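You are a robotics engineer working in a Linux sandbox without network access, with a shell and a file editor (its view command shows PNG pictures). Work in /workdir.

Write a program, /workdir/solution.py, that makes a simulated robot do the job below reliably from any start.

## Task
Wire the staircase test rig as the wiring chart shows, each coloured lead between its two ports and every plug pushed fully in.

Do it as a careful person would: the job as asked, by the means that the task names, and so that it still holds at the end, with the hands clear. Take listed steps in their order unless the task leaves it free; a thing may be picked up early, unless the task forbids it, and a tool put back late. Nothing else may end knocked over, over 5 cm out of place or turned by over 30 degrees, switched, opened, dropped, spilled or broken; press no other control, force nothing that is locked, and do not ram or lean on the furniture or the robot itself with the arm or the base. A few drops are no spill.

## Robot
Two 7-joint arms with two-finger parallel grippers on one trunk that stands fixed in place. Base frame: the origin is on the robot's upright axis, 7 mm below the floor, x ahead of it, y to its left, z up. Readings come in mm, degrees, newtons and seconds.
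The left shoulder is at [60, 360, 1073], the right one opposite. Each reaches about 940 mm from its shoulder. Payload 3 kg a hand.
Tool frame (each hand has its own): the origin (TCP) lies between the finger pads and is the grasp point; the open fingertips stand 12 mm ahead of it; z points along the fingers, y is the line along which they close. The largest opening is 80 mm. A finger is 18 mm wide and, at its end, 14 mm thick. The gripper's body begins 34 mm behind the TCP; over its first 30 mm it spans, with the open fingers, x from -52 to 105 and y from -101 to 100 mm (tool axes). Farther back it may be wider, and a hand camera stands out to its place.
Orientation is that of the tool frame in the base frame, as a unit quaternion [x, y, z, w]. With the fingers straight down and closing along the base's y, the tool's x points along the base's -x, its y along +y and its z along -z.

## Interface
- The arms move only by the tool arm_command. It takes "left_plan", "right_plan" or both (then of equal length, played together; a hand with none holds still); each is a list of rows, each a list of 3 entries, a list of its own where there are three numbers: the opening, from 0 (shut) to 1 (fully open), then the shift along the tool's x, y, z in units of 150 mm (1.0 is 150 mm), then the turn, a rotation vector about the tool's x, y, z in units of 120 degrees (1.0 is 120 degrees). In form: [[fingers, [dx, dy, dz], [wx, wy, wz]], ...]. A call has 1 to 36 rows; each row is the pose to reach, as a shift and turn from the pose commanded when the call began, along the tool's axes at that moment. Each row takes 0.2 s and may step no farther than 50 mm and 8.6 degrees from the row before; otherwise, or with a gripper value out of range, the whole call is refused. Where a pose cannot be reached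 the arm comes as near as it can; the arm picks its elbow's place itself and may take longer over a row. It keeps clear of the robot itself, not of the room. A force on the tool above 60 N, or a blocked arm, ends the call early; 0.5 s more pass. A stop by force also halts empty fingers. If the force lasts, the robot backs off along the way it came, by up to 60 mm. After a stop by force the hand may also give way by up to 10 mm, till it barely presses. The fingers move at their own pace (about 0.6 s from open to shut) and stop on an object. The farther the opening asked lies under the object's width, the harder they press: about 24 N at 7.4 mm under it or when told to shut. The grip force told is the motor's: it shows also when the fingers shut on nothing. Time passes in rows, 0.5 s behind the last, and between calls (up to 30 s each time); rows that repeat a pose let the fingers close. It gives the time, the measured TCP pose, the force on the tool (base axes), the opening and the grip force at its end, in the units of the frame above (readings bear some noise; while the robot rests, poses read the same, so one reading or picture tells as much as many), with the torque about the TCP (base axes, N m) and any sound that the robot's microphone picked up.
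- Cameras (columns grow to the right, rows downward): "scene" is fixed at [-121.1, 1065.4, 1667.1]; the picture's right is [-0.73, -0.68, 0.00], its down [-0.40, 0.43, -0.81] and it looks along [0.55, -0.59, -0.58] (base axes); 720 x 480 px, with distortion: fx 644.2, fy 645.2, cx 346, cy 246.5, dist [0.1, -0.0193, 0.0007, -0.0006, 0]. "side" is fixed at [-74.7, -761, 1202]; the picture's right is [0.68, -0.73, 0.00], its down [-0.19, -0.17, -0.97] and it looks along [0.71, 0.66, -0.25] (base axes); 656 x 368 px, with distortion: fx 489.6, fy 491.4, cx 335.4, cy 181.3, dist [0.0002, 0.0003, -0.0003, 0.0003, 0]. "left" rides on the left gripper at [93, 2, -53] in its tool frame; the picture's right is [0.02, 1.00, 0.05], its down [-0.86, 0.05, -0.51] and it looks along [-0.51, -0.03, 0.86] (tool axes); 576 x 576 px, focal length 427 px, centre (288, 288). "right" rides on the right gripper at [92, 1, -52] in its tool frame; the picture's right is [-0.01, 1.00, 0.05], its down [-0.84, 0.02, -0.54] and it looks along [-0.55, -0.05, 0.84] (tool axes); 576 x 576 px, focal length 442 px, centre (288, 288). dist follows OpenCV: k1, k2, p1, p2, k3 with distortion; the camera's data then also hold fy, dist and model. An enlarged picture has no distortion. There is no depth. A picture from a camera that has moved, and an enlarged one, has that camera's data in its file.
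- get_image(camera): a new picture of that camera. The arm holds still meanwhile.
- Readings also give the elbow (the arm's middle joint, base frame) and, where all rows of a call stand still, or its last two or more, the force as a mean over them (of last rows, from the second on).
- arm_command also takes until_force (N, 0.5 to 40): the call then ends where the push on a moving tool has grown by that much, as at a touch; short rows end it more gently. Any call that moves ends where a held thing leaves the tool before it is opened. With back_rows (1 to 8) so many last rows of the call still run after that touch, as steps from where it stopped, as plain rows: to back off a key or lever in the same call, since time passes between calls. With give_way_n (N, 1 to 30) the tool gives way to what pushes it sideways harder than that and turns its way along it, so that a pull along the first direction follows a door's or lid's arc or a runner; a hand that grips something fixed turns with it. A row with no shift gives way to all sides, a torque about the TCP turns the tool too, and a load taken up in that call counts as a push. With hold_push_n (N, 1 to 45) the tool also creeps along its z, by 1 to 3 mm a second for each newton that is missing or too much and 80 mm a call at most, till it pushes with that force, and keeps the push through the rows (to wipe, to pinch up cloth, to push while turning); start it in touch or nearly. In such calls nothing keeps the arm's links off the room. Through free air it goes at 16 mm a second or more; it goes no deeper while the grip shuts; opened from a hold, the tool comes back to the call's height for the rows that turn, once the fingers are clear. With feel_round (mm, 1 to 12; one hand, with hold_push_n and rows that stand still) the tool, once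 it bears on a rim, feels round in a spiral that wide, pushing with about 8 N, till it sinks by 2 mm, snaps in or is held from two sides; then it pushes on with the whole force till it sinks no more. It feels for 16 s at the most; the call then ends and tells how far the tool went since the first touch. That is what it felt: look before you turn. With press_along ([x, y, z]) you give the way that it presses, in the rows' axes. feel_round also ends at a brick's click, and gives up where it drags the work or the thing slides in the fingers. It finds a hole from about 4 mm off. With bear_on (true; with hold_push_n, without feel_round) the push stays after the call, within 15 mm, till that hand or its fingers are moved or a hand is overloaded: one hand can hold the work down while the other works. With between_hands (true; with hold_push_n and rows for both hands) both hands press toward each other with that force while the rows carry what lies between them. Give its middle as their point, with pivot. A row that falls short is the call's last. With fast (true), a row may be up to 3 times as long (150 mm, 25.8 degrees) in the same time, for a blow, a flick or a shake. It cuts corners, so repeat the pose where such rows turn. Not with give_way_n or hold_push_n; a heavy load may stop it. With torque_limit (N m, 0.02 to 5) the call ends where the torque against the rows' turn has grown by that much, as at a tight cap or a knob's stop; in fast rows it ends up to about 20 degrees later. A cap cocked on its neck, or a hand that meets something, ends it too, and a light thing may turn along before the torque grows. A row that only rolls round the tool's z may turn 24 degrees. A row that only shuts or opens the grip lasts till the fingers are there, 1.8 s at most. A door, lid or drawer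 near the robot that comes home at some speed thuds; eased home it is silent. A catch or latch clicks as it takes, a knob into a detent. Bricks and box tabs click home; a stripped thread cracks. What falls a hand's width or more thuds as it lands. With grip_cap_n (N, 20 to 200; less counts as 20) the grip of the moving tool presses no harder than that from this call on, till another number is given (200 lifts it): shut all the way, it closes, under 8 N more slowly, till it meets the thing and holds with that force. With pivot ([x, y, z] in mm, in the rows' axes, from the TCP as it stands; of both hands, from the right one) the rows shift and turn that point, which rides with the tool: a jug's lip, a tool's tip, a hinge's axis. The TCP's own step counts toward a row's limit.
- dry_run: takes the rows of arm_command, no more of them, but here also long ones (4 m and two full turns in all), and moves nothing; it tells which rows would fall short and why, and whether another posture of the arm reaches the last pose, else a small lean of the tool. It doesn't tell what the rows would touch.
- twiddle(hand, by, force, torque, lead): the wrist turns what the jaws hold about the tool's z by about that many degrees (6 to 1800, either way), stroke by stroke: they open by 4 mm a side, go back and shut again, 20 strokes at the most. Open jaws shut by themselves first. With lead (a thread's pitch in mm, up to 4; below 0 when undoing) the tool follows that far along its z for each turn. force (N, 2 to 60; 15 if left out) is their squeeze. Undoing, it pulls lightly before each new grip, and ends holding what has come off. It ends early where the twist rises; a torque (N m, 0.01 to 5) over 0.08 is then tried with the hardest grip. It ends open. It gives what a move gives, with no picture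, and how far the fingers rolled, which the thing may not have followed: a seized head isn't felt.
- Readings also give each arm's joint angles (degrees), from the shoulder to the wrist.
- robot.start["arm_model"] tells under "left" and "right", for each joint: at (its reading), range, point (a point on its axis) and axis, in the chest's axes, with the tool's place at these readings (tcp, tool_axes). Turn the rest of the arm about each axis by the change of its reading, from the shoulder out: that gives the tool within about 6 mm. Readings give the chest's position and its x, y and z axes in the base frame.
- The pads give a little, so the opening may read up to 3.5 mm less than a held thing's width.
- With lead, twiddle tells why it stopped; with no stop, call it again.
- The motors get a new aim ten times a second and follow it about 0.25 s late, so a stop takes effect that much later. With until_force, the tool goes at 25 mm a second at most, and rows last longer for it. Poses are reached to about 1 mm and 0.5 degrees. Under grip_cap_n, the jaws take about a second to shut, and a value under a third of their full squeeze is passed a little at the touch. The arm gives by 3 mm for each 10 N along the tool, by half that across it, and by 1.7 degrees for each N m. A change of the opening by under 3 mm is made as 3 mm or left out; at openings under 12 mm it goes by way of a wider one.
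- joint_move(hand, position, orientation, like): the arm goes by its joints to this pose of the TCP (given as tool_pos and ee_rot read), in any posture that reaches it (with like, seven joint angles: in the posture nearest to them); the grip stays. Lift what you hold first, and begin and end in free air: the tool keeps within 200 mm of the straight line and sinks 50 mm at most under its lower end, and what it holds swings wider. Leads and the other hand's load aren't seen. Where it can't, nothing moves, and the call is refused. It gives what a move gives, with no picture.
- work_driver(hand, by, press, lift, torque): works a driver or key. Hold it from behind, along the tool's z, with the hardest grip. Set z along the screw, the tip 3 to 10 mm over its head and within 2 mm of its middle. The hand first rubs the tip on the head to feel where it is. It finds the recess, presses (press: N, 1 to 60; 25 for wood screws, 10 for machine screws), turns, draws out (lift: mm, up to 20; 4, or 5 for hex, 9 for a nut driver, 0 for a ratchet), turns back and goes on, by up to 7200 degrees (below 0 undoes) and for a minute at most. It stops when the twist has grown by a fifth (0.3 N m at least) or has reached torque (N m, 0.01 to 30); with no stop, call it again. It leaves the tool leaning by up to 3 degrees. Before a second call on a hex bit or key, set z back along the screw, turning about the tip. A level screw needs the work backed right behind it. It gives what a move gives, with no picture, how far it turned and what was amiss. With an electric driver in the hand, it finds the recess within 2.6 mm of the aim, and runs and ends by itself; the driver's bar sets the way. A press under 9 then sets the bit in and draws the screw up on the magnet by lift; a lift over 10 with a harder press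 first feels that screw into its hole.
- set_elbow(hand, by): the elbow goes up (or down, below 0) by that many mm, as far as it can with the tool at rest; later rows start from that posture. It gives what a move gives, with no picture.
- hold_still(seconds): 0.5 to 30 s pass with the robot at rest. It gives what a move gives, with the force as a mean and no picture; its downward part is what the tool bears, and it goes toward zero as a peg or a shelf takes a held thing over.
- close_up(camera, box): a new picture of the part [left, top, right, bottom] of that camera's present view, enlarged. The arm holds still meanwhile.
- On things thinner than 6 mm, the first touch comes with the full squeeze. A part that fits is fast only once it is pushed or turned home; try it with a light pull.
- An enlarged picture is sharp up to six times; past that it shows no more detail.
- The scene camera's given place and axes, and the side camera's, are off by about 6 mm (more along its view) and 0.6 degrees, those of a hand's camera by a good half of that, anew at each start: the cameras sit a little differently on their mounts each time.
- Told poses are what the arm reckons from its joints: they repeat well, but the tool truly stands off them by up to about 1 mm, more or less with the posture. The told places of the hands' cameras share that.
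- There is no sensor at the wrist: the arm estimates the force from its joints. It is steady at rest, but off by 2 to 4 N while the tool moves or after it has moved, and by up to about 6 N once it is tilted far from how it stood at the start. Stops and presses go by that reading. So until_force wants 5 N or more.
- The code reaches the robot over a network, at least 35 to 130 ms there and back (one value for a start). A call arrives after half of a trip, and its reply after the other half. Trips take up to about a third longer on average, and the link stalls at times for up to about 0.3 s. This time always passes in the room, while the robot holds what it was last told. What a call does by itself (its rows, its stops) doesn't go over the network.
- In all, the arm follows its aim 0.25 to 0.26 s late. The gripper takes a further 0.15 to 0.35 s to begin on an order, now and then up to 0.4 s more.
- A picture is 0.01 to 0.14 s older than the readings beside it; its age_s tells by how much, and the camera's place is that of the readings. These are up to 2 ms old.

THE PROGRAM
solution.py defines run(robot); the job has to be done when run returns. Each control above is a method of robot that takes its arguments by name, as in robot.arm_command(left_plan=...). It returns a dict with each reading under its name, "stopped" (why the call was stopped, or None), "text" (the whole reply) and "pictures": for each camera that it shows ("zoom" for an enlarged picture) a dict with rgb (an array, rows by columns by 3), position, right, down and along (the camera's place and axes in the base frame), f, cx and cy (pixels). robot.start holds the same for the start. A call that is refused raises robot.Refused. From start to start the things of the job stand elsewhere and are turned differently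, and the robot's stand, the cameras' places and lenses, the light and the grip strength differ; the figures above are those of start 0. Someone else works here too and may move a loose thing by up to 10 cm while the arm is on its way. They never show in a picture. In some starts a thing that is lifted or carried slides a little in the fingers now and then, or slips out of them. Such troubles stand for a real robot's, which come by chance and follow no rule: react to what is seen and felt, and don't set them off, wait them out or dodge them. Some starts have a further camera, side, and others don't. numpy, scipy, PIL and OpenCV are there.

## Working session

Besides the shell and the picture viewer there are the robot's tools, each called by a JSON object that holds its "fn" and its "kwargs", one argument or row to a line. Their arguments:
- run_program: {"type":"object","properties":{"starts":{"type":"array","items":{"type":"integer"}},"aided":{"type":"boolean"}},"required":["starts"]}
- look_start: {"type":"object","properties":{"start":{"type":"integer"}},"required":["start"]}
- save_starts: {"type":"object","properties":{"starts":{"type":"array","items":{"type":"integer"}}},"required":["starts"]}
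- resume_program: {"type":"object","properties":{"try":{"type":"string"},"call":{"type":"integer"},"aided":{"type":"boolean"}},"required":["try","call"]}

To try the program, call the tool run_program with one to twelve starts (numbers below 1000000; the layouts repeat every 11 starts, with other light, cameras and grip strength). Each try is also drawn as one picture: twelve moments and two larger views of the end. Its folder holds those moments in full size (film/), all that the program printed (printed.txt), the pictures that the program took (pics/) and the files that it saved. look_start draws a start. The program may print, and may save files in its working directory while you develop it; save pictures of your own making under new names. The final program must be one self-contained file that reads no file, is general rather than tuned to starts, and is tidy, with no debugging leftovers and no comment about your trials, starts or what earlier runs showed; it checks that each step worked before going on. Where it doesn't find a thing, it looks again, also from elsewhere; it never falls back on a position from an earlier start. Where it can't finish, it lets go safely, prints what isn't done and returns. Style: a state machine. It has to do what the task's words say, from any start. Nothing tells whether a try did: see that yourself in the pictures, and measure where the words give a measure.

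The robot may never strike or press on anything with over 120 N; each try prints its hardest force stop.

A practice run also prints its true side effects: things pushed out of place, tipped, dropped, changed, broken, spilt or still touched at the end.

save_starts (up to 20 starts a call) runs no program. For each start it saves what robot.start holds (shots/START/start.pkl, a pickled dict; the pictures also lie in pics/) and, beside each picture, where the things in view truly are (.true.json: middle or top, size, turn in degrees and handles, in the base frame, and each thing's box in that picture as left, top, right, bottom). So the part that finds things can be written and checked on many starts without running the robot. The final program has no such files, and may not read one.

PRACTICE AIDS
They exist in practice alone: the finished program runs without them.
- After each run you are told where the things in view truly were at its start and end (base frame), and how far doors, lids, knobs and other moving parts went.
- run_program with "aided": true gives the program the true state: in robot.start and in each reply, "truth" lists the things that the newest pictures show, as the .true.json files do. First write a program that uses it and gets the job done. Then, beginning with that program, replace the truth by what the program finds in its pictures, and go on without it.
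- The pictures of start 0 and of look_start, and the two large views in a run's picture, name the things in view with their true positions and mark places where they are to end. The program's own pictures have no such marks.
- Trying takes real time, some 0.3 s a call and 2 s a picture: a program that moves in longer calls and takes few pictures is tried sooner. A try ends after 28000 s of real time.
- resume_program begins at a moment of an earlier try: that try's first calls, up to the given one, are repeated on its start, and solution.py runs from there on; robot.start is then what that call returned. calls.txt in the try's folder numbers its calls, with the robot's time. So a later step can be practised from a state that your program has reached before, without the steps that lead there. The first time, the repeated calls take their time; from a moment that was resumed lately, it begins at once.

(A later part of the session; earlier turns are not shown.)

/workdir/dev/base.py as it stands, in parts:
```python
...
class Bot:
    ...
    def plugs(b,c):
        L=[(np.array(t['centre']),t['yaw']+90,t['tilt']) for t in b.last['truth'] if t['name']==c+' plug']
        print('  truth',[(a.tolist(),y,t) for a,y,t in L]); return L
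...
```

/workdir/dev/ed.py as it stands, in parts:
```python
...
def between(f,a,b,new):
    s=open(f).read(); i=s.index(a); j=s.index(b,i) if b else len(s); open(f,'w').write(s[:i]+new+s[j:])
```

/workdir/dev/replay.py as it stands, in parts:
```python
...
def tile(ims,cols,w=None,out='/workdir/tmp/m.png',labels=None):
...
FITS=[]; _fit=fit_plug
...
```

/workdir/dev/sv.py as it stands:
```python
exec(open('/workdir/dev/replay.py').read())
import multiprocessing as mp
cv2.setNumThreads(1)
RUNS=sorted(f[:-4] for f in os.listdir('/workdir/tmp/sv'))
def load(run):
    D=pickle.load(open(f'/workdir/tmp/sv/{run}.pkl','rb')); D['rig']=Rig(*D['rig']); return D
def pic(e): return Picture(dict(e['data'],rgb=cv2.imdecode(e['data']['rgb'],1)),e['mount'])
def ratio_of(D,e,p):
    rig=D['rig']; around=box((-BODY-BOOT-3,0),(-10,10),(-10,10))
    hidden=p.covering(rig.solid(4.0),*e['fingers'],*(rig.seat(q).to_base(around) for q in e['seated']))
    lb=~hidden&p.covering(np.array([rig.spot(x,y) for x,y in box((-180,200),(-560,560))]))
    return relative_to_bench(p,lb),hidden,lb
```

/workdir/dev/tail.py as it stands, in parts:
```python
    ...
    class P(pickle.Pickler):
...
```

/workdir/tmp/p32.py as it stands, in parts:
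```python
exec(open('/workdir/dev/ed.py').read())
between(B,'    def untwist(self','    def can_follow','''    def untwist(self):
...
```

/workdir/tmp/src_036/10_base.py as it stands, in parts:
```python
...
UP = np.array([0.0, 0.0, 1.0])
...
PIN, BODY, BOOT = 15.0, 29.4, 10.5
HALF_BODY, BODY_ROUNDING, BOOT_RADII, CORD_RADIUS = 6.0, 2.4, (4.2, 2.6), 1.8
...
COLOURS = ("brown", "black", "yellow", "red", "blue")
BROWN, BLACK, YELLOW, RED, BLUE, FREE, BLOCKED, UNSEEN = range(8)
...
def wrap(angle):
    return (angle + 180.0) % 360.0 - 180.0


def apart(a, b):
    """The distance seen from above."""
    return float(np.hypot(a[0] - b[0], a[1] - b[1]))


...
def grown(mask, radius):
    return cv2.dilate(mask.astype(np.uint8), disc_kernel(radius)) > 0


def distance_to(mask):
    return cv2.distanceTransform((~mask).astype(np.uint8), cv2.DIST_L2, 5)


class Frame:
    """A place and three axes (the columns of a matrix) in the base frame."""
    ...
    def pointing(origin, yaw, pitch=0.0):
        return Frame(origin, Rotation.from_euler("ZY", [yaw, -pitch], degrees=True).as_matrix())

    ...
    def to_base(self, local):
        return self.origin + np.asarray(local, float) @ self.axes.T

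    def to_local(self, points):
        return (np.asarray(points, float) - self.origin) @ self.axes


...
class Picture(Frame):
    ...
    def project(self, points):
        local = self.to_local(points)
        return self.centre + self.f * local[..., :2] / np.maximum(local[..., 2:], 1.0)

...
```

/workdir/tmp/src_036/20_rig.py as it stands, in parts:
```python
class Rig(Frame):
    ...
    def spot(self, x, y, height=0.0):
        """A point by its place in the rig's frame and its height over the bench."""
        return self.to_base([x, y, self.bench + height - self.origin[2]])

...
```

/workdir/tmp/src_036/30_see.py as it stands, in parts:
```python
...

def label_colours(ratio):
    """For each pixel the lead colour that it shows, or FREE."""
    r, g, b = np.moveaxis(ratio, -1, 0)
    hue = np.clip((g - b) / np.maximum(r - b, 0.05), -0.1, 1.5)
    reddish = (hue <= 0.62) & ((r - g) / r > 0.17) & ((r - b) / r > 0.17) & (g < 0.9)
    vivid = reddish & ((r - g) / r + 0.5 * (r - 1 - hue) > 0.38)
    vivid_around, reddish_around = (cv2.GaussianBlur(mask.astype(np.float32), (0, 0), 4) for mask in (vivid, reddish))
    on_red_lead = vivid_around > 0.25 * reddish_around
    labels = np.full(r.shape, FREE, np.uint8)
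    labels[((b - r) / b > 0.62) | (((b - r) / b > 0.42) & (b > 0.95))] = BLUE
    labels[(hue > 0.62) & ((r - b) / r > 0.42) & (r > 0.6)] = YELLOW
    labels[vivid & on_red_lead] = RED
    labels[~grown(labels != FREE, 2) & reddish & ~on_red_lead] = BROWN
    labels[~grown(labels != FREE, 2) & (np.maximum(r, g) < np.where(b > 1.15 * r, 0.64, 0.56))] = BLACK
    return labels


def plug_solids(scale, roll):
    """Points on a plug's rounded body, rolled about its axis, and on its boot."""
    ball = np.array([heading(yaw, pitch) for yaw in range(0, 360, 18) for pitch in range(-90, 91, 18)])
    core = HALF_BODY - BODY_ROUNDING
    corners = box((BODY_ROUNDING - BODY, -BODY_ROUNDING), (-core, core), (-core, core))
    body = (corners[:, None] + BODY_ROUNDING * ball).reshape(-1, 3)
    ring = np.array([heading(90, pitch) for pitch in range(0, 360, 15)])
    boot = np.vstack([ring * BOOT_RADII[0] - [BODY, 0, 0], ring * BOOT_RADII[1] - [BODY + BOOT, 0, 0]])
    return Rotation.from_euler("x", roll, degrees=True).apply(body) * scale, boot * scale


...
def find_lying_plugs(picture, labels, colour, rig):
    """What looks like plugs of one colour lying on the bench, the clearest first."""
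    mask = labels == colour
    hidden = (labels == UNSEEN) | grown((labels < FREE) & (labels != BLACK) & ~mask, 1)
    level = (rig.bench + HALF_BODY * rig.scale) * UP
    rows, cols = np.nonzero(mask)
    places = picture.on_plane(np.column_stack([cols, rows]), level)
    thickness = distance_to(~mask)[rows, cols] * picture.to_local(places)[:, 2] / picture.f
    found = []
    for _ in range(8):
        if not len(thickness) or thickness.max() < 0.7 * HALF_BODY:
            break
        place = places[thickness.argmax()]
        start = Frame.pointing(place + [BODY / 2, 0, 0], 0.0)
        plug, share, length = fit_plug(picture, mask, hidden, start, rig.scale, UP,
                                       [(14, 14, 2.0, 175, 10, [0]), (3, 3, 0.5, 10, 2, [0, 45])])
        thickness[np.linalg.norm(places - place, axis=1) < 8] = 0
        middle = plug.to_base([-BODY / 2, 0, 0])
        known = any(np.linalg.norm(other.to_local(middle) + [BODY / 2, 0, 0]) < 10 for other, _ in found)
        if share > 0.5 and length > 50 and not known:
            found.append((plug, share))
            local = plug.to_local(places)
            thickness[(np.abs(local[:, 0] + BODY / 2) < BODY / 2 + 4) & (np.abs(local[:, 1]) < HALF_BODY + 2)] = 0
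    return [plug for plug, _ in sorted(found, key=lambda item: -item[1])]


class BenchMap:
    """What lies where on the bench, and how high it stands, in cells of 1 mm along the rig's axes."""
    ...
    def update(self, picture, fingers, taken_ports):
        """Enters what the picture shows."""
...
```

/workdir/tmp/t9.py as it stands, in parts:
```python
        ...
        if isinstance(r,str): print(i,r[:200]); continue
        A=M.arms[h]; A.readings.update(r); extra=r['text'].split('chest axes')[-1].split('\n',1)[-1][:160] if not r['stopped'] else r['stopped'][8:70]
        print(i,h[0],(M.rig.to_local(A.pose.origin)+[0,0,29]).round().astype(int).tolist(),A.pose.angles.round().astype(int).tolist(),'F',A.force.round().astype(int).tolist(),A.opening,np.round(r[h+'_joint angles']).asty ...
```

```bash
cd /workdir && sed -n 300,560p src/50_machine.py; cat dev/tail.py dev/replay.py tmp/t22.py tmp/t25.py tmp/t26.py
```

```text
        end_covered, _ = self.cover_of(colour)
        return not end_covered and all(self.planner.has_room(plug, self.planner.arms) for plug in self.map.plugs[colour])

    def turn_of(self, colour):
        """Begun leads come first, unless they drag another one along. Then, side by side, those on top and handy."""
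        x, y, _ = np.transpose([self.rig.to_local(plug.origin) for plug in self.map.plugs[colour]])
        begun = bool(self.anchor(colour) or self.tries[colour])
        end_covered, middle_covered = self.cover_of(colour)
        return (self.tries[colour] // 8, begun and end_covered, not begun, min(y, key=abs) < 0, middle_covered,
                not self.is_handy(colour), min(x))

    def choose(self):
        lost = any(len(self.open_ports(colour)) == 1 and not plugs for colour, plugs in self.map.plugs.items())
        found = [colour for colour, plugs in self.map.plugs.items() if plugs and self.tries[colour] < MOST_TRIES]
        for colour in [] if lost and self.spare_views else sorted(found, key=self.turn_of):
            self.job = next(self.jobs_for(colour), None)
            if self.job:
                return self.approach
        if not self.spare_views:
            self.planner.failed_grips.clear()
            raise Trouble("no loose plug is in view and within reach")
        self.due_views.append(self.spare_views.pop(0))
        return self.survey

    # Taking hold.

    def approach(self):
        """Goes above the grip, and plans anew by what shows from there. It won't be sent elsewhere twice running."""
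        planned = self.job
        self.work_with(planned.arm)
        self.arm.asked_opening = FULL_OPENING
        self.planner.failed_grips.append(planned.pose)
        self.travel(self.arm, planned.pose.at_height(self.rig.bench + SAFE_HEIGHT))
        self.planner.failed_grips.pop()
        self.enter(self.arm.look())
        jobs = self.jobs_for(planned.colour)
        self.job = next((job for job in itertools.islice(jobs, None if self.was_sent_on else 1)
                         if job.arm is self.arm and apart(job.pose.origin, planned.pose.origin) < 50), None)
        if self.was_sent_on and not self.job:
            self.planner.failed_grips.append(planned.pose)
        self.was_sent_on = not self.job
        self.tries[planned.colour] += 1
        return self.touch_down if self.job else self.survey_anew(())

    def touch_down(self):
        arm, job = self.arm, self.job
        self.planner.failed_grips.append(job.pose)
        arm.asked_opening = job.opening
        arm.move(job.pose.at_height(arm.pose.origin[2]), step=10.0)
        above = job.pose.at_height(self.rig.bench + ROCKER_HEIGHT)
        if not arm.can_follow(above, job.pose):
            raise Trouble("the grip is out of reach")
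        self.creep(above, job.pose.shifted(6.0 * UP))
        arm.move(job.pose.shifted(-3.0 * UP), step=1.5, until_force=6.0)
        if arm.pose.origin[2] > job.pose.origin[2] + (5.0 if job.plug else 3.0):
            raise Trouble("a finger came down on something")
        return self.grip if job.width else self.nudge

    def nudge(self):
        pressing = self.arm.pose.shifted(-1.2 * UP)
        self.creep(pressing, pressing.shifted(self.job.route[-1].origin - self.job.pose.origin), force=25.0)
        self.arm.move(self.arm.pose.shifted(5.0 * UP))
        self.withdraw()
        return self.survey_anew(("side",))

    def grip(self):
        """A plug that is to be laid down again stands out below the fingertips, so that it can be set on the bench."""
        arm, job = self.arm, self.job
        arm.move(arm.pose.shifted((4.5 if job.plug and job.route else 0.5) * UP))
        least = 0.8 * job.width if job.plug else EMPTY_GRIP
        if not least < arm.set_fingers(0.0) / self.rig.scale < job.width + 4.5:
            raise Trouble(f"the fingers closed to {arm.opening} mm")
        self.planner.failed_grips.pop()
        if job.route:
            return self.drag
        self.hold, self.snags = Hold.after_grip(arm.pose, job.plug), 0
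        self.map.plugs[job.colour].remove(job.plug)
        return self.carry

    def drag(self):
        """The cord of a seated plug springs up when it is pressed down, so that one is let go from above."""
        is_tethered = self.anchor(self.job.colour) and not self.job.plug
        self.creep(*self.job.route, force=10.0)
        self.let_go(20.0, lower=not is_tethered)
        return self.recover if is_tethered else self.survey_anew()

    # Carrying.

    def carry_to(self, goal):
        route = self.planner.carry_route(self.arm, self.hold, goal, self.snags > 0)
        if not route:
            raise Trouble("there is no clear way for the plug")
        self.creep(*route, force=10.0)
        if not self.arm.holds_plug:
            raise Trouble("the plug has slipped from the fingers")

    def carry(self):
        self.carry_to(self.at_port(HOVER_DEPTH))
        self.attempts = 0
        return self.aim

    def set_down(self):
        """Lays down a plug that sits badly in the fingers, for a new grip."""
        arm, colour = self.arm, self.colour_of(self.port)
        for _, laid in self.planner.places_for(colour, self.hold.plug_at(arm.pose), self.port, self.anchor(colour)):
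            pose = self.hold.pose_for(laid.origin, arm.unwound(laid.origin, laid.bearing))
            pose = Pose(pose.origin, pose.yaw, np.clip(pose.tilt, -10, 25))
            if self.planner.fits(arm, pose):
                self.carry_to(pose)
                break
        self.let_go(12.0)
        return self.survey_anew()

    # Plugging in.

    def aim(self):
        """The other hand's camera finds how the plug sits in the fingers, and where the port is."""
        arm, rig = self.arm, self.arm.rig
        self.attempts += 1
        if self.attempts > 4:
            return self.set_down
        views = []
        for rise in HOVER_RISES:
            self.creep(self.at_port(HOVER_DEPTH, above=rise))
            picture, expected = self.watch_port(), self.hold.plug_at(arm.pose)
            views += [picture, expected]
        watched = self.other_arm.rig
        discs = find_discs(picture, watched, watched.ports[self.port], (22, 16), 4.0, 0.6, upper_part=True)
        disc = discs[0] if len(discs) else picture.project(watched.ports[self.port])
        self.sight_offset = disc - picture.project(rig.ports[self.port])
        picture.centre += self.sight_offset
        views[0].centre += self.sight_offset
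        roll = 45 * (arm.opening > 2.2 * HALF_BODY * rig.scale)
        near_finger = picture.covering(*arm.fingers(1.0)[arm.side > 0::2])
        plug, share, _ = fit_plug(picture, moving_likeness(self.colour_of(self.port), *views), near_finger,
                                  expected, rig.scale, rig.leftward,
                                  [(15, 9, 1.0, 45, 3, [roll]), (1.5, 1.5, 0.25, 4, 1, [roll])], trust=0.002)
        if share < 0.35:
            return self.set_down
        hold, self.hold = self.hold, Hold(arm.pose, plug)
        ahead, _, above = rig.axes.T @ (rig.ports[self.port] - self.at_port(PIN).origin)
        if not (8 < self.hold.tilt < 31 and 15 < ahead < 33 and above < -2 and arm.reaches(self.at_port(PIN - 8))):
            return self.set_down
        return self.aim if abs(self.hold.tilt - hold.tilt) > 6 else self.insert

    def insert(self):
        """Feels the pin into the port with a light push, beginning where this arm last found one."""
        arm = self.arm
        rise = ENTRY_RISES[self.pushes[self.port] % len(ENTRY_RISES)]
        for aside, above in SEARCH_OFFSETS + [arm.port_offset, rise]:
            before = self.at_port(-4.0, aside, above)
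            self.creep(before)
            arm.move(before.shifted(self.rig.inward))
            arm.heard_snap = False
            arm.move(self.at_port(9.0, aside, above), step=1.0, until_force=10.0)
            if self.depth() > 2.2:
                arm.port_offset = aside
                return self.push
        return self.aim

    def push(self):
        """Pushes firmly, and harder while no snap is heard. Each step is what the arm gives under the missing force."""
        arm, inward = self.arm, self.arm.rig.inward
        self.seated.add(self.port)
        self.pushes[self.port] += 1
        for _ in range(10):
            missing = (FIRM_PUSH if arm.heard_snap else HARDEST_PUSH) + arm.force @ inward
            if missing < 4.0 or self.depth() > PIN + 3.0:
                break
            if arm.move(arm.pose.shifted(missing / ARM_STIFFNESS * inward), step=1.5):
                break
        has_jammed = not arm.heard_snap and self.depth() < PIN - 2.5
        return self.pull_out if has_jammed and arm.holds_plug and self.pushes[self.port] < MOST_PUSHES else self.release

    def pull_out(self):
        """Draws a plug that has jammed part way in straight out again."""
        arm, inward = self.arm, self.arm.rig.inward
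        for _ in range(8):
            missing = HARDEST_PULL - arm.force @ inward
            if missing < 4.0 or arm.move(arm.pose.shifted(-min(missing / ARM_STIFFNESS, 7.0) * inward), step=1.5):
                break
            if not arm.holds_plug:
                break
            if self.depth() < 0 and arm.force @ inward < 7.0:
                self.seated.discard(self.port)
                self.attempts = 0
                self.creep(self.at_port(-12.0))
                return self.aim
        return self.release

    def release(self):
        arm, inward = self.arm, self.arm.rig.inward
        for _ in range(2):
            if abs(arm.force @ inward) > 6.0:
                arm.move(arm.pose.shifted(arm.force @ inward / ARM_STIFFNESS * inward), step=3.0)
        arm.set_fingers(22.0)
        self.withdraw()
        return self.check_seat

    def check_seat(self):
        """A plug that was not heard to snap home is looked at from the side, and pushed again."""
        if self.arm.heard_snap:
            self.gaps[self.port] = 0.0
        elif self.sight_offset is not None:
            picture = self.watch_port()
            picture.centre += self.sight_offset
            gap = self.gap_at(picture, self.port, self.rig.leftward)
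            if self.pushes[self.port] < (MOST_PUSHES if gap > SEATED_GAP else 2):
                return self.take_again
        self.tries[self.colour_of(self.port)] = 0
        return self.survey_anew()

    def take_again(self):
        """Grips a plug that stands out of its port: just behind its body, so as to push on that, or by the body."""
        arm, rig = self.arm, self.arm.rig
        plug = Frame(rig.seat(self.port).to_base([-self.gaps[self.port], 0, 0]), rig.axes)
        back, tilt = (BODY * rig.scale + 14.0, 10.0) if self.pushes[self.port] % 3 else (GRIP_BACK, 18.0)
        pose = Pose(plug.to_base([-back, 0, 6.0]), rig.yaw, tilt)
        self.hold, arm.heard_snap = Hold(pose, plug), False
        arm.asked_opening = 22.0
        self.travel(arm, pose.at_height(rig.bench + SAFE_HEIGHT))
        self.creep(pose)
        arm.set_fingers(0.0)
        return self.push

    # The end.

    def inspect(self):
        """Looks down on all the plugs once more."""
        for arm in (self.arm, self.other_arm):
            picture = self.look_from(arm, arm.rig.spot(-80, arm.side * 108, 235), arm.rig.spot(-20, arm.side * 108))
            for port in np.flatnonzero(arm.side * PORT_Y > 0).tolist():
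                if self.gap_at(picture, port, UP) > LOOSE_GAP and self.pushes[port] < MOST_PUSHES + 2:
                    self.port, self.sight_offset = port, None
                    return self.take_again
        return self.finish

    def recover(self):
        self.stand_back()
        return self.survey_anew()

    def finish(self):
        self.stand_back()
        return self.report

    def report(self):
        undone = [name for colour, name in enumerate(COLOURS)
                  if not self.wiring or self.open_ports(colour) or self.gaps[self.wiring[colour]].max() > LOOSE_GAP]
        print(f"Not done: these leads are not fully plugged in: {', '.join(undone)}." if undone else "All leads are in.")


def run(robot):
    WiringMachine(robot).run()


import pickle, io, zlib, time, traceback, base64

def snap_dump(M):
    class P(pickle.Pickler):
        def persistent_id(s, o):
            if isinstance(o, type) and globals().get(o.__name__) is o and o.__module__ == Frame.__module__: return ('cls', o.__name__)
            if o is M.robot: return ('robot',)
            if isinstance(o, np.ndarray) and o.size > 200000 and not (M.map is not None and o is M.map.cells): return ('big', o.shape)
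    f = io.BytesIO(); P(f).dump(M.__dict__); return zlib.compress(f.getvalue())

def snap_load(blob, robot):
    class U(pickle.Unpickler):
        def persistent_load(s, p):
            return globals()[p[1]] if p[0] == 'cls' else robot if p[0] == 'robot' else np.zeros(p[1], np.uint8)
    M = Traced.__new__(Traced); M.__dict__.update(U(io.BytesIO(zlib.decompress(blob))).load())
    if M.map is not None:
        old = dict(M.map.__dict__); M.map.__init__(old['rig'], old.get('chart_row') or [M.rig.spot(330, 170), M.rig.spot(300, -130)]); M.map.cells, M.map.plugs = old['cells'], old['plugs']; M.map.tops = M.map.heights(M.seated); M.map.room = M.map.room_for(None)
    for a in M.arms.values(): a.port_offset = float(np.ravel(a.__dict__.get('port_offset', 0))[0]); a.__dict__.setdefault('heard_snap', False); a.parked = Pose(PARKED * [1, a.side, 1], 0.0); a.__dict__.setdefault('first_joints', [0, -22, 0, 141, 0, 61, 0])
    M.__dict__.setdefault('was_sent_on', False); M.__dict__.setdefault('snags', 0); M.__dict__.setdefault('pushes', [0] * 10); M.__dict__.setdefault('gaps', np.zeros(10))
    return M

class Recorder:
    def __init__(s, robot):
        s.robot, s.start, s.Refused, s.n = robot, robot.start, robot.Refused, 0
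        s.f = open('record.pkl', 'wb')
    def put(s, *item):
        pickle.dump(item, s.f); s.f.flush()
    def __getattr__(s, name):
        def call(**kw):
            s.n += 1
            try: rep = getattr(s.robot, name)(**kw)
            except s.Refused as e:
                s.put('call', name, kw, str(e)); raise
            r = dict(rep); r['pictures'] = {k: dict(v, rgb=cv2.imencode('.png', v['rgb'])[1]) for k, v in (rep.get('pictures') or {}).items()}
            s.put('call', name, kw, r)
            return rep
        return call

class Traced(WiringMachine):
    def go(M, state):
        while state:
            name = state.__name__; R = M.arm.readings
            if hasattr(M.robot, 'put'): M.robot.put('state', name, M.robot.n, snap_dump(M))
            info = ''
            if name in ('approach', 'touch_down'): info = f"{COLOURS[M.job.colour]} {'cord' if not M.job.plug else 'plug' if M.job.width else 'NUDGE'} {M.job.arm.name} {M.rig.to_local(M.job.pose.origin)[:2].round()} {M.job.pose.angles[:2].round()} op {M.job.opening:.0f}" + (f" -> {M.rig.to_local(M.job.route[-1].origin)[:2].round()} {M.job.route[-1].yaw:.0f}" if M.job.route else '')
            if name in ('insert',): info = f"port {M.port} tilt {M.hold.tilt:.1f} place {M.hold.place.round(1)}"
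            if name == 'check_seat' and not M.arm.heard_snap: print('NO SNAP')
            if name in ('push',): info = f"depth {M.depth():.1f} off {(M.rig.axes.T @ (M.arm.pose.origin - M.at_port(0).origin))[1:].round(1)}"
            print(f"[{M.robot.n} {R['clock']:.0f}s] {name} {info}")
            try: state = state()
            except (Trouble, M.robot.Refused) as trouble:
                print(f"  TROUBLE {name}: {trouble} | {R.get('stopped')}")
                state = M.after_trouble(state)
            if M.troubles > DEV_TROUBLES or R['clock'] > DEV_CLOCK: print('DEV STOP'); break
    def carry_to(M, goal):
        M.carries = getattr(M, 'carries', 0) + 1
        rng = np.random.default_rng(int(M.rig.origin.sum() * 1000)); when = rng.choice(np.arange(1, 12), 3, replace=False)[:DEV_DROPS]; frac = rng.uniform(0.1, 1.2, 20)[M.carries % 20]
        if M.carries in when:
            route = M.planner.carry_route(M.arm, M.hold, goal, False); way = M.arm.path(route, 10.0, 7.0)
            M.creep(*way[:int(len(way) * frac) + 1], force=10.0); M.arm.set_fingers(30.0); M.arm.set_fingers(0.0)
            print('DEVDROP', M.rig.to_local(M.arm.pose.origin).round(), M.arm.opening); raise Trouble('dropped')
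        WiringMachine.carry_to(M, goal)
    def park(M, arm):
        j = arm.readings[arm.name + '_joint angles']; WiringMachine.park(M, arm)
        if abs(j[2]) > 70 or abs(j[4]) > 100: print('   untwist', arm.name[0], round(j[2]), round(arm.readings[arm.name + '_joint angles'][2]))
    def gap_at(M, *a):
        gap = WiringMachine.gap_at(M, *a); print('   gap', a[1], gap if gap is None else round(gap, 2)); return gap

DEV_TROUBLES, DEV_CLOCK, RESUME, DEV_DROPS = 8, 2500, None, 0
#OPTIONS

def run(robot):
    robot = Recorder(robot); t = time.time()
    try:
        if RESUME:
            M = snap_load(base64.b64decode(RESUME[2]), robot); robot.n = RESUME[1]; M.arm.readings.update({k: v for k, v in robot.start.items() if k != 'pictures'}); M.troubles = 0; M.go(getattr(M, RESUME[0]))
        else:
            M = Traced(robot); M.go(M.locate_rig)
    except Exception:
        traceback.print_exc(file=__import__('sys').stdout)
    print('real', round(time.time() - t)); print(' ' * 3000)
exec(open('/workdir/dev/data.py').read())
exec(open('/workdir/dev/tail.py').read())
np.set_printoptions(precision=2,suppress=True,linewidth=200)
class Done(Exception): pass
class Rec:
    def __init__(s,run):
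        s.run=run; s.calls=[]; s.states=[]
        with open(f'/workdir/runs/{run}/record.pkl','rb') as f:
            while True:
                try: it=pickle.load(f)
                except Exception: break
                (s.calls if it[0]=='call' else s.states).append(it[1:])
    def reply(s,i):
        r=s.calls[i][2]
        if isinstance(r,str): return r
        r=dict(r); r['pictures']={k:dict(v,rgb=cv2.imdecode(v['rgb'],1)) for k,v in r['pictures'].items()}; return r
    def at(s,name=None,n=None):
        return [k for k,(a,b,_) in enumerate(s.states) if (name is None or a==name) and (n is None or b==n)]
    def machine(s,k):
        name,n,blob=s.states[k]; M=snap_load(blob,Fake(s,n)); M.__dict__.setdefault('tries',[0]*5); return M
    def pics(s,lo=0,hi=10**9):
        return [i for i,c in enumerate(s.calls) if lo<=i<hi and c[0] in('get_image','close_up') and not isinstance(c[2],str)]
    def img(s,i):
        c=s.calls[i]; return s.reply(i)['pictures']['zoom' if c[0]=='close_up' else c[1]['camera']]['rgb'][...,::-1].copy()
class Fake:
    class Refused(Exception): pass
    def __init__(s,rec,n): s.rec,s.n=rec,n
    def __getattr__(s,name):
        if name.startswith('__') or name=='put': raise AttributeError
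        def call(**kw):
            k=s.n
            if name in('get_image','close_up'):
                while k<len(s.rec.calls) and s.rec.calls[k][0] not in('get_image','close_up'): k+=1
            elif k<len(s.rec.calls) and s.rec.calls[k][0]!=name and name=='arm_command': return s.rec.reply(k-1)
            if k>=len(s.rec.calls) or s.rec.calls[k][0]!=name: raise Done(name)
            s.n=k+1; r=s.rec.reply(k)
            if isinstance(r,str): raise s.Refused(r)
            return r
        return call
def tile(ims,cols,w=None,out='/workdir/tmp/m.png',labels=None):
    L=[]
    for k,im in enumerate(ims):
        if w: im=cv2.resize(im,(w,int(w*im.shape[0]/im.shape[1])),interpolation=cv2.INTER_AREA)
        im=np.ascontiguousarray(im)
        if labels: cv2.putText(im,str(labels[k]),(3,12),0,0.42,(0,255,255),1)
        L.append(im)
    h=max(i.shape[0] for i in L); W=max(i.shape[1] for i in L)
    L=[np.pad(i,((0,h-i.shape[0]),(0,W-i.shape[1]),(0,0))) for i in L]
    while len(L)%cols: L.append(L[0]*0)
    cv2.imwrite(out,np.vstack([np.hstack(L[i:i+cols]) for i in range(0,len(L),cols)]))
def draw_fit(pic,plug,solids,hidden=None,im=None,col=(0,255,0)):
    im=pic.rgb[...,::-1].copy() if im is None else im
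    if hidden is not None: cv2.drawContours(im,cv2.findContours(hidden.astype(np.uint8),1,2)[0],-1,(255,0,255),1)
    for p in plug_outline(pic,plug,solids)[0]: cv2.circle(im,tuple(p.round().astype(int).tolist()),1,col,-1)
    return im
FITS=[]; _fit=fit_plug
def fit_plug(picture,likeness,hidden,plug,scale,*a,**k):
    r=_fit(picture,likeness,hidden,plug,scale,*a,**k); FITS.append((picture,likeness,hidden,plug,plug_solids(scale,0),r)); del FITS[:-12]; return r
exec(open('/workdir/dev/replay.py').read())
# survey pictures with the plugs that were later taken (as ground truth): saves tmp/sv/<run>.pkl
import os,multiprocessing as mp
os.makedirs('/workdir/tmp/sv',exist_ok=True)
def one(run):
    if os.path.exists(f'/workdir/tmp/sv/{run}.pkl'): return
    R=Rec(run); out=[]
    for k,(name,n,_) in enumerate(R.states[:-1]):
        if name not in('survey','approach'): continue
        pics=R.pics(n,R.states[k+1][1])
        if not pics: continue
        M=R.machine(k)
        for i in pics:
            h=R.calls[i][1]['camera']; A=M.arms[h]; r=R.calls[i][2]; A.readings.update(r)
            out.append(dict(i=i,hand=h,data=r['pictures'][h],mount=A.mount,fingers=A.fingers(3.0),pose=(A.pose.origin,A.pose.angles),seated=set(M.seated),state=name))
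    rig=M.rig; pickle.dump(dict(rig=(rig.origin,rig.yaw,rig.scale),chart=M.map.chart_row,pics=out),open(f'/workdir/tmp/sv/{run}.pkl','wb'))
with mp.Pool(4) as p: p.map(one,sys.argv[1:],1)
exec(open('/workdir/dev/sv.py').read())
def one(run):
    D=load(run); rig=D['rig']; out=[]; rng=np.random.default_rng(0)
    for e in D['pics']:
        p=pic(e); ratio,hidden,lb=ratio_of(D,e,p)
        if lb.sum()<1000: continue
        lab=label_colours(ratio)
        r,g,b=np.moveaxis(ratio,-1,0); hue=np.clip((g-b)/np.maximum(r-b,.05),-.1,1.5)
        red=(hue<=.62)&((r-g)/r>.17)&((r-b)/r>.17)&(g<.9)&~grown((lab==YELLOW)|(lab==BLUE),2)
        w=red.astype(np.float32); G=lambda a: cv2.GaussianBlur(a.astype(np.float32),(0,0),4)
        cov=G(w); F=[G(w*f)/(cov+1e-6) for f in (np.log(r/g),np.log(g/b),np.log(r),hue)]+[cov]
        rows,cols=np.nonzero(red&~hidden); X=p.on_plane(np.c_[cols,rows],rig.spot(0,0,4)); L=rig.to_local(X)
        mmpp=p.to_local(X)[:,2]/p.f; th=cv2.dilate(distance_to(~red),disc_kernel(4))[rows,cols]*mmpp
        n,pa,st,_=cv2.connectedComponentsWithStats(red.astype(np.uint8)); big=st[pa,4][rows,cols]*mmpp**2>150
        for c,s in((BROWN,1),(RED,-1)):
            m=np.flatnonzero(big&(mmpp>0)&(th<10)&(L[:,0]>-150)&(L[:,0]<200)&(s*L[:,1]>np.where(L[:,0]<-10,40,245))&(s*L[:,1]<480))
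            m=rng.permutation(m)[:250]
            out.append(np.c_[np.full(len(m),RUNS.index(run)),np.full(len(m),e['i']),np.full(len(m),c==RED),lab[rows[m],cols[m]],th[m],mmpp[m],np.transpose([f[rows[m],cols[m]] for f in F])])
    return np.vstack(out).astype(np.float32)
with mp.Pool(2) as P: O=np.vstack(P.map(one,RUNS,1))
np.save('/workdir/tmp/rb.npy',O); print(O.shape)
import numpy as np,os
from scipy import optimize
RUNS=sorted(f[9:-4] for f in os.listdir('/workdir/tmp/sv')); RUNS=[f[9:-4] for f in sorted(os.listdir('/workdir/tmp/sv'))]
O=np.load('/workdir/tmp/rb.npy').astype(float); run,i,y,lab,th,mm=O[:,:6].T; F=O[:,6:]; s=2*y-1
def rep(name,bad):
    o=name
    for t,m in(('plug',th>4),('cord',th<=4)):
        for c in(0,1):
            e=np.array([bad[m&(run==k)&(y==c)].mean() for k in range(len(RUNS))]); w=np.argsort(-e)[:2]
            o+=f" | {t} {'br'[c]} {e.mean()*100:.2f}% "+' '.join(f'{RUNS[k]}:{e[k]*100:.0f}' for k in w)
    print(o)
rep('now',np.where(y>0,lab==0,lab==3))
for cols in([0,1,2],[0,4],[0,1,4],[0,3,4],[0,1,2,4],[0,2,3,4]):
    X=np.c_[F[:,cols],np.ones(len(F))]; Xs,ss=X[::5],s[::5]
    def f(w):
        z=ss*(Xs@w); p=.998/(1+np.exp(-np.clip(z,-50,50)))+.001; q=(p-.001)/.998
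        return -np.log(p).mean()+1e-6*w[:-1]@w[:-1], -(Xs*(ss*.998*q*(1-q)/p)[:,None]).mean(0)+2e-6*np.r_[w[:-1],0]
    w0=np.zeros(X.shape[1]); w0[0],w0[-1]=10,-5
    w=optimize.minimize(f,w0,jac=True).x; w/=w[0]; rep(f'{cols} {w.round(2)}',s*(X@w)<0)
```

```bash
cd /workdir && ls runs | tail -5; ls runs/036* | head -30; ls tmp/sv | tail -3; cat > tmp/t27.py <<'E'
exec(open('/workdir/dev/sv.py').read())
run=[r for r in RUNS if r.startswith('036') and r.endswith('86')][0]
D=load(run); rig=D['rig']; ims=[]
for e in D['pics']:
    if not 465<=e['i']<=500: continue
    p=pic(e); P=rig.spot(-132,309,6); c=p.project(P)
    print(e['i'],e['hand'],e['state'],c)
    if not (c>20).all() or not (c<556).all(): continue
    ratio,hidden,lb=ratio_of(D,e,p); lab=label_colours(ratio); lab[hidden]=UNSEEN
    FITS.clear(); pl=find_lying_plugs(p,lab,BLACK,rig)
    for f in FITS: print('   ',rig.to_local(f[5][0].origin)[:2],round(f[5][0].bearing-rig.yaw),round(f[5][1],2),round(f[5][2]))
    x,y=c.astype(int); sl=np.s_[max(y-70,0):y+70,max(x-70,0):x+70]
    ims+= [cv2.resize(p.rgb[sl][...,::-1],(420,420)),cv2.resize(np.dstack([(lab[sl]==BLACK)*255]*3).astype(np.uint8),(420,420),interpolation=0)]
tile(ims,4)
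E
python3 tmp/t27.py
```

```text
036_start90
036_start91
036_start92
036_start93
036_start94
runs/036_start101:
calls.txt
film
film.png
pics
printed.txt
record.pkl
solution.py

runs/036_start84:
calls.txt
film
film.png
pics
printed.txt
record.pkl
solution.py

runs/036_start85:
calls.txt
film
film.png
pics
printed.txt
record.pkl
solution.py

runs/036_start86:
calls.txt
film
036_start92.pkl
036_start93.pkl
036_start94.pkl
471 left survey [517.79 232.67]
    [ 281.98 -232.29] -14 0.3 80
    [ 282.15 -232.45] -14 0.3 77
    [ 277.67 -208.29] 86 0.31 76
    [ 282.26 -232.36] -14 0.3 79
    [ 276.79 -211.67] 88 0.31 73
    [ 234.37 -221.23] 166 0.22 81
    [ 282.24 -232.16] -14 0.28 81
    [ 213.09 -216.13] 166 0.22 81
473 left survey [172.72 145.58]
    [360.43  27.67] 164 0.19 73
    [368.82  25.43] 164 0.19 74
    [392.38  19.15] 164 0.19 73
    [377.3   23.17] 164 0.19 74
    [401.13  16.81] 164 0.19 72
    [409.98  14.45] 164 0.18 74
    [354.81  29.29] 164 0.19 75
    [479.91  -3.49] -14 0.27 76
475 left survey [164.4  -99.94]
477 left survey [-76.96 120.68]
480 right survey [736.78 270.88]
482 right survey [1016.14  203.4 ]
484 right survey [1238.97    3.17]
486 right survey [1236.04  208.58]
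490 right survey [736.2  267.07]
492 right survey [1012.62  209.19]
494 right survey [1235.88    0.67]
496 right survey [1237.    208.36]
499 left survey [515.99 233.66]
    [ 271.32 -224.32] -14 0.29 84
    [ 267.13 -199.98] 86 0.33 83
    [ 271.46 -224.47] -14 0.3 82
    [ 266.83 -203.29] 86 0.31 77
    [ 271.44 -224.3 ] -14 0.29 85
    [ 235.91 -216.46] 166 0.23 77
    [ 267.09 -199.98] 86 0.33 84
    [ 267.24 -200.28] 86 0.33 79
```

View /workdir/tmp/m.png

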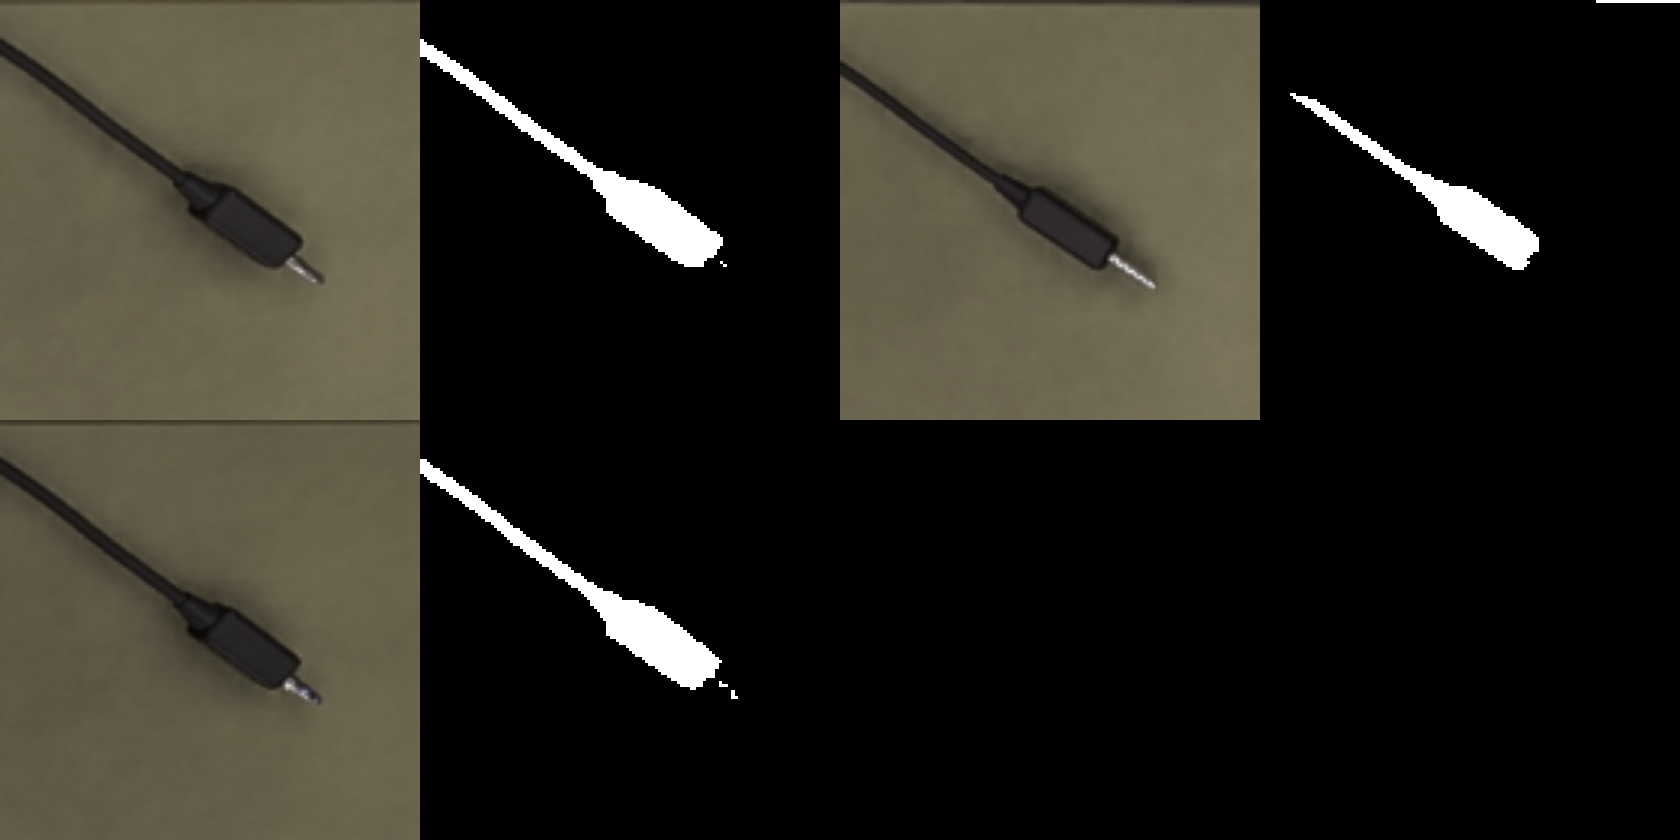

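```bash
cd /workdir && cat > tmp/t27.py <<'E'
exec(open('/workdir/dev/sv.py').read())
run='036_start86'
D=load(run); rig=D['rig']; ims=[]
_f=find_lying_plugs
def find_lying_plugs(p,lab,c,rig):
    FITS.clear(); r=_f(p,lab,c,rig)
    if c==BLACK:
        for f in FITS: print('   ',rig.to_local(f[5][0].origin)[:2],round(f[5][0].bearing-rig.yaw),round(f[5][1],2),round(f[5][2]))
        ims.extend([p.rgb[...,::-1],np.dstack([(lab==BLACK)*255,(lab==BLACK)*255,(lab==UNSEEN)*100]).astype(np.uint8)])
    return r
Mp=BenchMap(rig,D['chart'])
for e in D['pics']:
    if not e['i'] in(471,473): continue
    p=pic(e); print(e['i']); Mp.update(p,e['fingers'],e['seated']); print(Mp.plugs[BLACK])
tile(ims,4,400)
E
python3 tmp/t27.py
```

```text
471
    [-120.17  325.57] 56 0.81 91
    [-208.53  172.22] 4 0.34 103
    [-249.37  -20.16] -84 0.38 97
    [-249.75  -20.37] -84 0.38 97
    [-252.44  173.77] 172 0.32 100
    [-120.06  325.37] 56 0.8 91
[<__main__.Frame object at 0x7fb2ed20e150>]
473
    [-225.14  519.33] 86 0.33 96
    [-198.22  511.85] 92 0.27 95
    [-197.34  440.63] -90 0.31 93
    [-197.49  440.  ] -90 0.32 93
    [-198.25  479.32] -92 0.29 93
    [-198.49  532.04] 90 0.3 94
    [-197.93  489.31] 92 0.26 95
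    [-223.55  476.23] -82 0.3 97
[]
```

View /workdir/tmp/m.png

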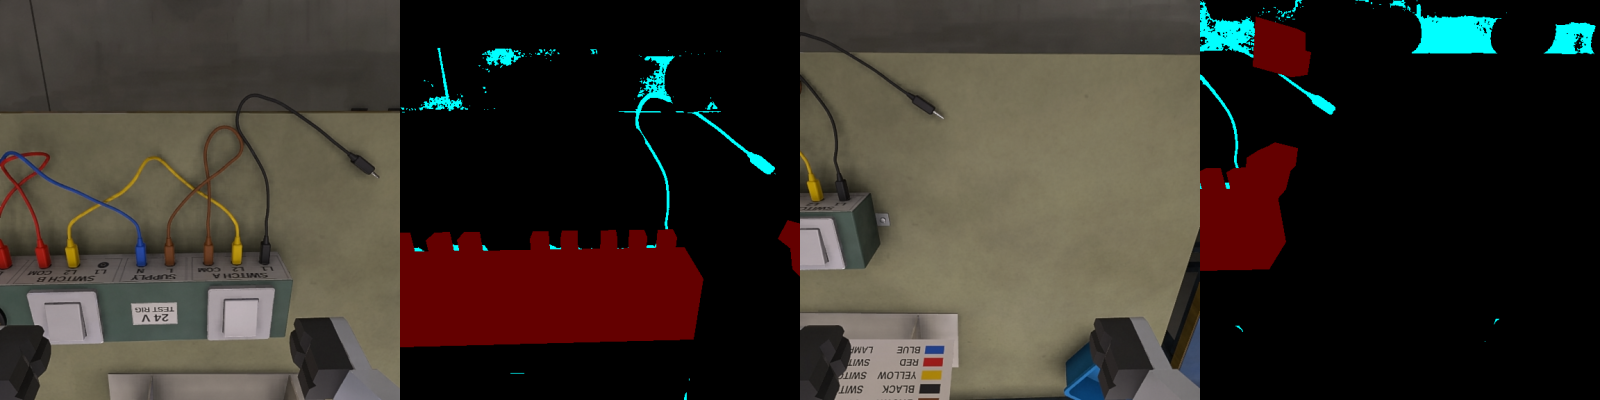

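```bash
cd /workdir && python3 - <<'E'
exec(open('dev/ed.py').read())
between(S,'def label_colours','def plug_solids','''def label_colours(ratio):
    """For each pixel the lead colour that it shows, or FREE. Red and brown are told apart by whole patches."""
    r, g, b = np.moveaxis(ratio, -1, 0)
    hue, redness = np.clip((g - b) / np.maximum(r - b, 0.05), -0.1, 1.5), np.log(r / g)
    labels = np.full(r.shape, FREE, np.uint8)
    labels[((b - r) / b > 0.62) | (((b - r) / b > 0.42) & (b > 0.95))] = BLUE
    labels[(hue > 0.62) & ((r - b) / r > 0.42) & (r > 0.6)] = YELLOW
    reddish = (hue <= 0.62) & (redness > 0.186) & ((r - b) / r > 0.17) & (g < 0.9)
    pure = reddish & ~grown(labels != FREE, 2)
    cover, patch_redness, patch_hue = (cv2.GaussianBlur((pure * value).astype(np.float32), (0, 0), 4)
                                       for value in (1, redness, hue))
    on_red_lead = patch_redness - 0.57 * patch_hue > (0.23 + 0.37 * cover) * cover
    labels[reddish & on_red_lead & (redness * cover > 0.55 * patch_redness)] = RED
    labels[~grown(labels != FREE, 2) & reddish & ~on_red_lead] = BROWN
    labels[~grown(labels != FREE, 2) & (np.maximum(r, g) < np.where(b > 1.15 * r, 0.64, 0.56))] = BLACK
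    return labels


''')
between(S,'    thickness = distance_to(~mask)[rows','    return [plug for plug, _ in sorted(found','''    thickness = distance_to(~mask)[rows, cols] * picture.to_local(places)[:, 2] / picture.f
    isolation = 1 - cv2.GaussianBlur(mask.astype(np.float32), (0, 0), 20)[rows, cols]
    promise = np.where(thickness > 0.7 * HALF_BODY, np.minimum(thickness, HALF_BODY) * isolation, 0)
    found = []
    for _ in range(8):
        if promise.max(initial=0) <= 0:
            break
        place = places[promise.argmax()]
        start = Frame.pointing(place + [BODY / 2, 0, 0], 0.0)
        plug, share, length = fit_plug(picture, mask, hidden, start, rig.scale, UP,
                                       [(14, 14, 2.0, 175, 10, [0]), (3, 3, 0.5, 10, 2, [0, 45])])
        promise[np.linalg.norm(places - place, axis=1) < 8] = 0
        middle = plug.to_base([-BODY / 2, 0, 0])
        known = any(np.linalg.norm(other.to_local(middle) + [BODY / 2, 0, 0]) < 10 for other, _ in found)
        if share > 0.5 and length > 50 and not known:
            found.append((plug, share))
            local = plug.to_local(places)
            promise[(np.abs(local[:, 0] + BODY / 2) < BODY / 2 + 4) & (np.abs(local[:, 1]) < HALF_BODY + 2)] = 0
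''')
s=open('tmp/t22.py').read()
s=s.replace("A=M.arms[h]; A.readings.update(r)","A=M.arms[h]; [A.readings.update(c[2]) for c in R.calls[n:i+1] if not isinstance(c[2],str)]").replace("mp.Pool(4)","mp.Pool(2)")
open('tmp/t22.py','w').write(s)
E
R=$(ls tmp/sv | sed 's/.pkl//'); rm -r tmp/sv; time python3 tmp/t22.py $R; ls tmp/sv | wc -l; head -12 dev/data.py
cat > tmp/t28.py <<'E'
exec(open('/workdir/dev/sv.py').read())
tag=sys.argv[1]
if tag=='old': exec(open('/workdir/tmp/src_036/30_see.py').read())
fit_plug=_fit
_f=find_lying_plugs; SH={}
def find_lying_plugs(p,lab,c,rig):
    SH[c]=_f(p,lab,c,rig); SH['lab']=lab; return SH[c]
def one(run):
    D=load(run); rig=D['rig']; Mp=BenchMap(rig,D['chart']); out=[]
    for e in D['pics']:
        p=pic(e); Mp.update(p,e['fingers'],e['seated'])
        out.append(dict(i=e['i'],state=e['state'],seated=e['seated'],shown={c:[(q.origin,q.bearing,any(q is k for k in Mp.plugs[c])) for q in SH[c]] for c in range(5)},unseen=cv2.imencode('.png',(SH['lab']==UNSEEN).astype(np.uint8))[1]))
    return out
with mp.Pool(2) as P: O=dict(zip(RUNS,P.map(one,RUNS,1)))
pickle.dump(O,open(f'/workdir/tmp/det_{tag}.pkl','wb'))
E
(time python3 tmp/t28.py new; time python3 tmp/t28.py old) > tmp/t28.log 2>&1 &
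```

```text
56
import pickle,glob,json,sys,os
sys.path.insert(0,'/workdir')
exec(''.join(open(f).read() for f in sorted(glob.glob('/workdir/src/*.py'))))
def survey(run,name,hand=None):
    o=pickle.load(open(f'{run}/out.pkl','rb')); hand=hand or ('right' if name.startswith('right') else 'left')
    d=dict(o[name],rgb=cv2.imread(f'{run}/{name}.png')[...,::-1].copy())
    return Picture(d,o[hand]['mount']),Rig(*o[hand]['rig']),o
PAL=np.array([[30,80,150],[0,0,0],[0,220,240],[0,0,255],[255,80,0],[225,225,225],[150,110,150],[110,110,110]],np.uint8)
def draw_map(m,traces=True):
    im=PAL[m.cells].copy()
    P=lambda X: np.column_stack(m.index(np.atleast_2d(X))[::-1]).astype(np.int32)
    for c,pl in m.plugs.items():
real	2m26.090s
user	4m36.600s
sys	0m12.532s
```

```bash
cd /workdir && cat > dev/lint.py <<'E'
import ast,re,glob,collections
src=''.join(open(f).read() for f in sorted(glob.glob('/workdir/src/*.py'))); t=ast.parse(src)
loads=collections.Counter(); stores=collections.Counter()
for n in ast.walk(t):
    if isinstance(n,ast.Name): (loads if isinstance(n.ctx,ast.Load) else stores)[n.id]+=1
    if isinstance(n,ast.Attribute): (loads if isinstance(n.ctx,ast.Load) else stores)[n.attr]+=1
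    if isinstance(n,(ast.FunctionDef,ast.ClassDef)): stores[n.name]+=1
    if isinstance(n,ast.alias): stores[n.asname or n.name]+=1
print('unused',[k for k in stores if not loads[k] and not k.startswith('_')])
for f in ast.walk(t):
    if isinstance(f,ast.FunctionDef):
        L={n.id for n in ast.walk(f) if isinstance(n,ast.Name) and isinstance(n.ctx,ast.Load)}
        S={n.id for n in ast.walk(f) if isinstance(n,ast.Name) and not isinstance(n.ctx,ast.Load)}|{a.arg for a in f.args.args}
        u=S-L-{'_','self'}
        if u: print('local',f.name,u)
import builtins
print('undefined',[n.id for n in ast.walk(t) if isinstance(n,ast.Name) and n.id not in stores and not hasattr(builtins,n.id) and n.id not in {a.arg for a in ast.walk(t) if isinstance(a,ast.arg)}])
lines=src.split('\n')
print('long',[(i+1,len(l)) for i,l in enumerate(lines) if len(l)>120])
for i,l in enumerate(lines):
    if re.match(r'(def|class) ',l) and (lines[i-1] or lines[i-2] or not lines[i-3]): print('blank',i+1,l)
    if l!=l.rstrip(): print('trail',i+1)
E
python3 dev/lint.py; sleep 500; cat tmp/t28.log
```

```text
unused []
undefined ['trouble']
long [(263, 124), (559, 122), (566, 121), (653, 122), (769, 121), (1001, 124), (1336, 124), (1351, 121), (1388, 121), (1635, 121)]
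```

```bash
cd /workdir && cat > tmp/t29.py <<'E'
exec(open('/workdir/dev/sv.py').read())
O={t:pickle.load(open(f'/workdir/tmp/det_{t}.pkl','rb')) for t in('old','new')}
import collections
cnt=collections.Counter(); diffs=[]; shifts=collections.defaultdict(list)
for run in RUNS:
    for a,b in zip(O['old'][run],O['new'][run]):
        for c in range(5):
            A=[q for q in a['shown'][c] if q[2]]; Bn=[q for q in b['shown'][c] if q[2]]
            for t,X,Y in(('old',A,Bn),('new',Bn,A)):
                for q in X:
                    m=[r for r in Y if apart(q[0],r[0])<10 and abs(wrap(q[1]-r[1]))<30]
                    cnt[t,COLOURS[c],bool(m)]+=1
                    if not m: diffs.append((t,run,a['i'],c,q))
                    elif t=='old': shifts[c].append(apart(q[0],m[0][0]))
for k in sorted(cnt): print(k,cnt[k])
for c in shifts: print(COLOURS[c],np.percentile(shifts[c],[50,90,99]))
pickle.dump(diffs,open('/workdir/tmp/diffs.pkl','wb'))
E
while pgrep -f tmp/t28.py >/dev/null; do sleep 10; done; cat tmp/t28.log; python3 tmp/t29.py
```

```text
Still running in the background as job /tmp/bash_jobs.1000/6b296754273b (pid 8653).
```

```bash
cd /workdir && cat tmp/t28.log; ls -la tmp/det*; ps aux | grep t28 | head -5; python3 - <<'E'
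import pickle,os
print(sum(len(pickle.load(open('/workdir/tmp/sv/'+f,'rb'))['pics']) for f in os.listdir('/workdir/tmp/sv')))
E
```

```text
real	16m27.703s
user	31m23.129s
sys	0m32.771s
-rw-r--r-- 1 agent agent 6874054 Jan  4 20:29 tmp/det_new.pkl
agent     9291  0.0  0.0   4320  2700 ?        S    20:42   0:00 grep t28
3148
```

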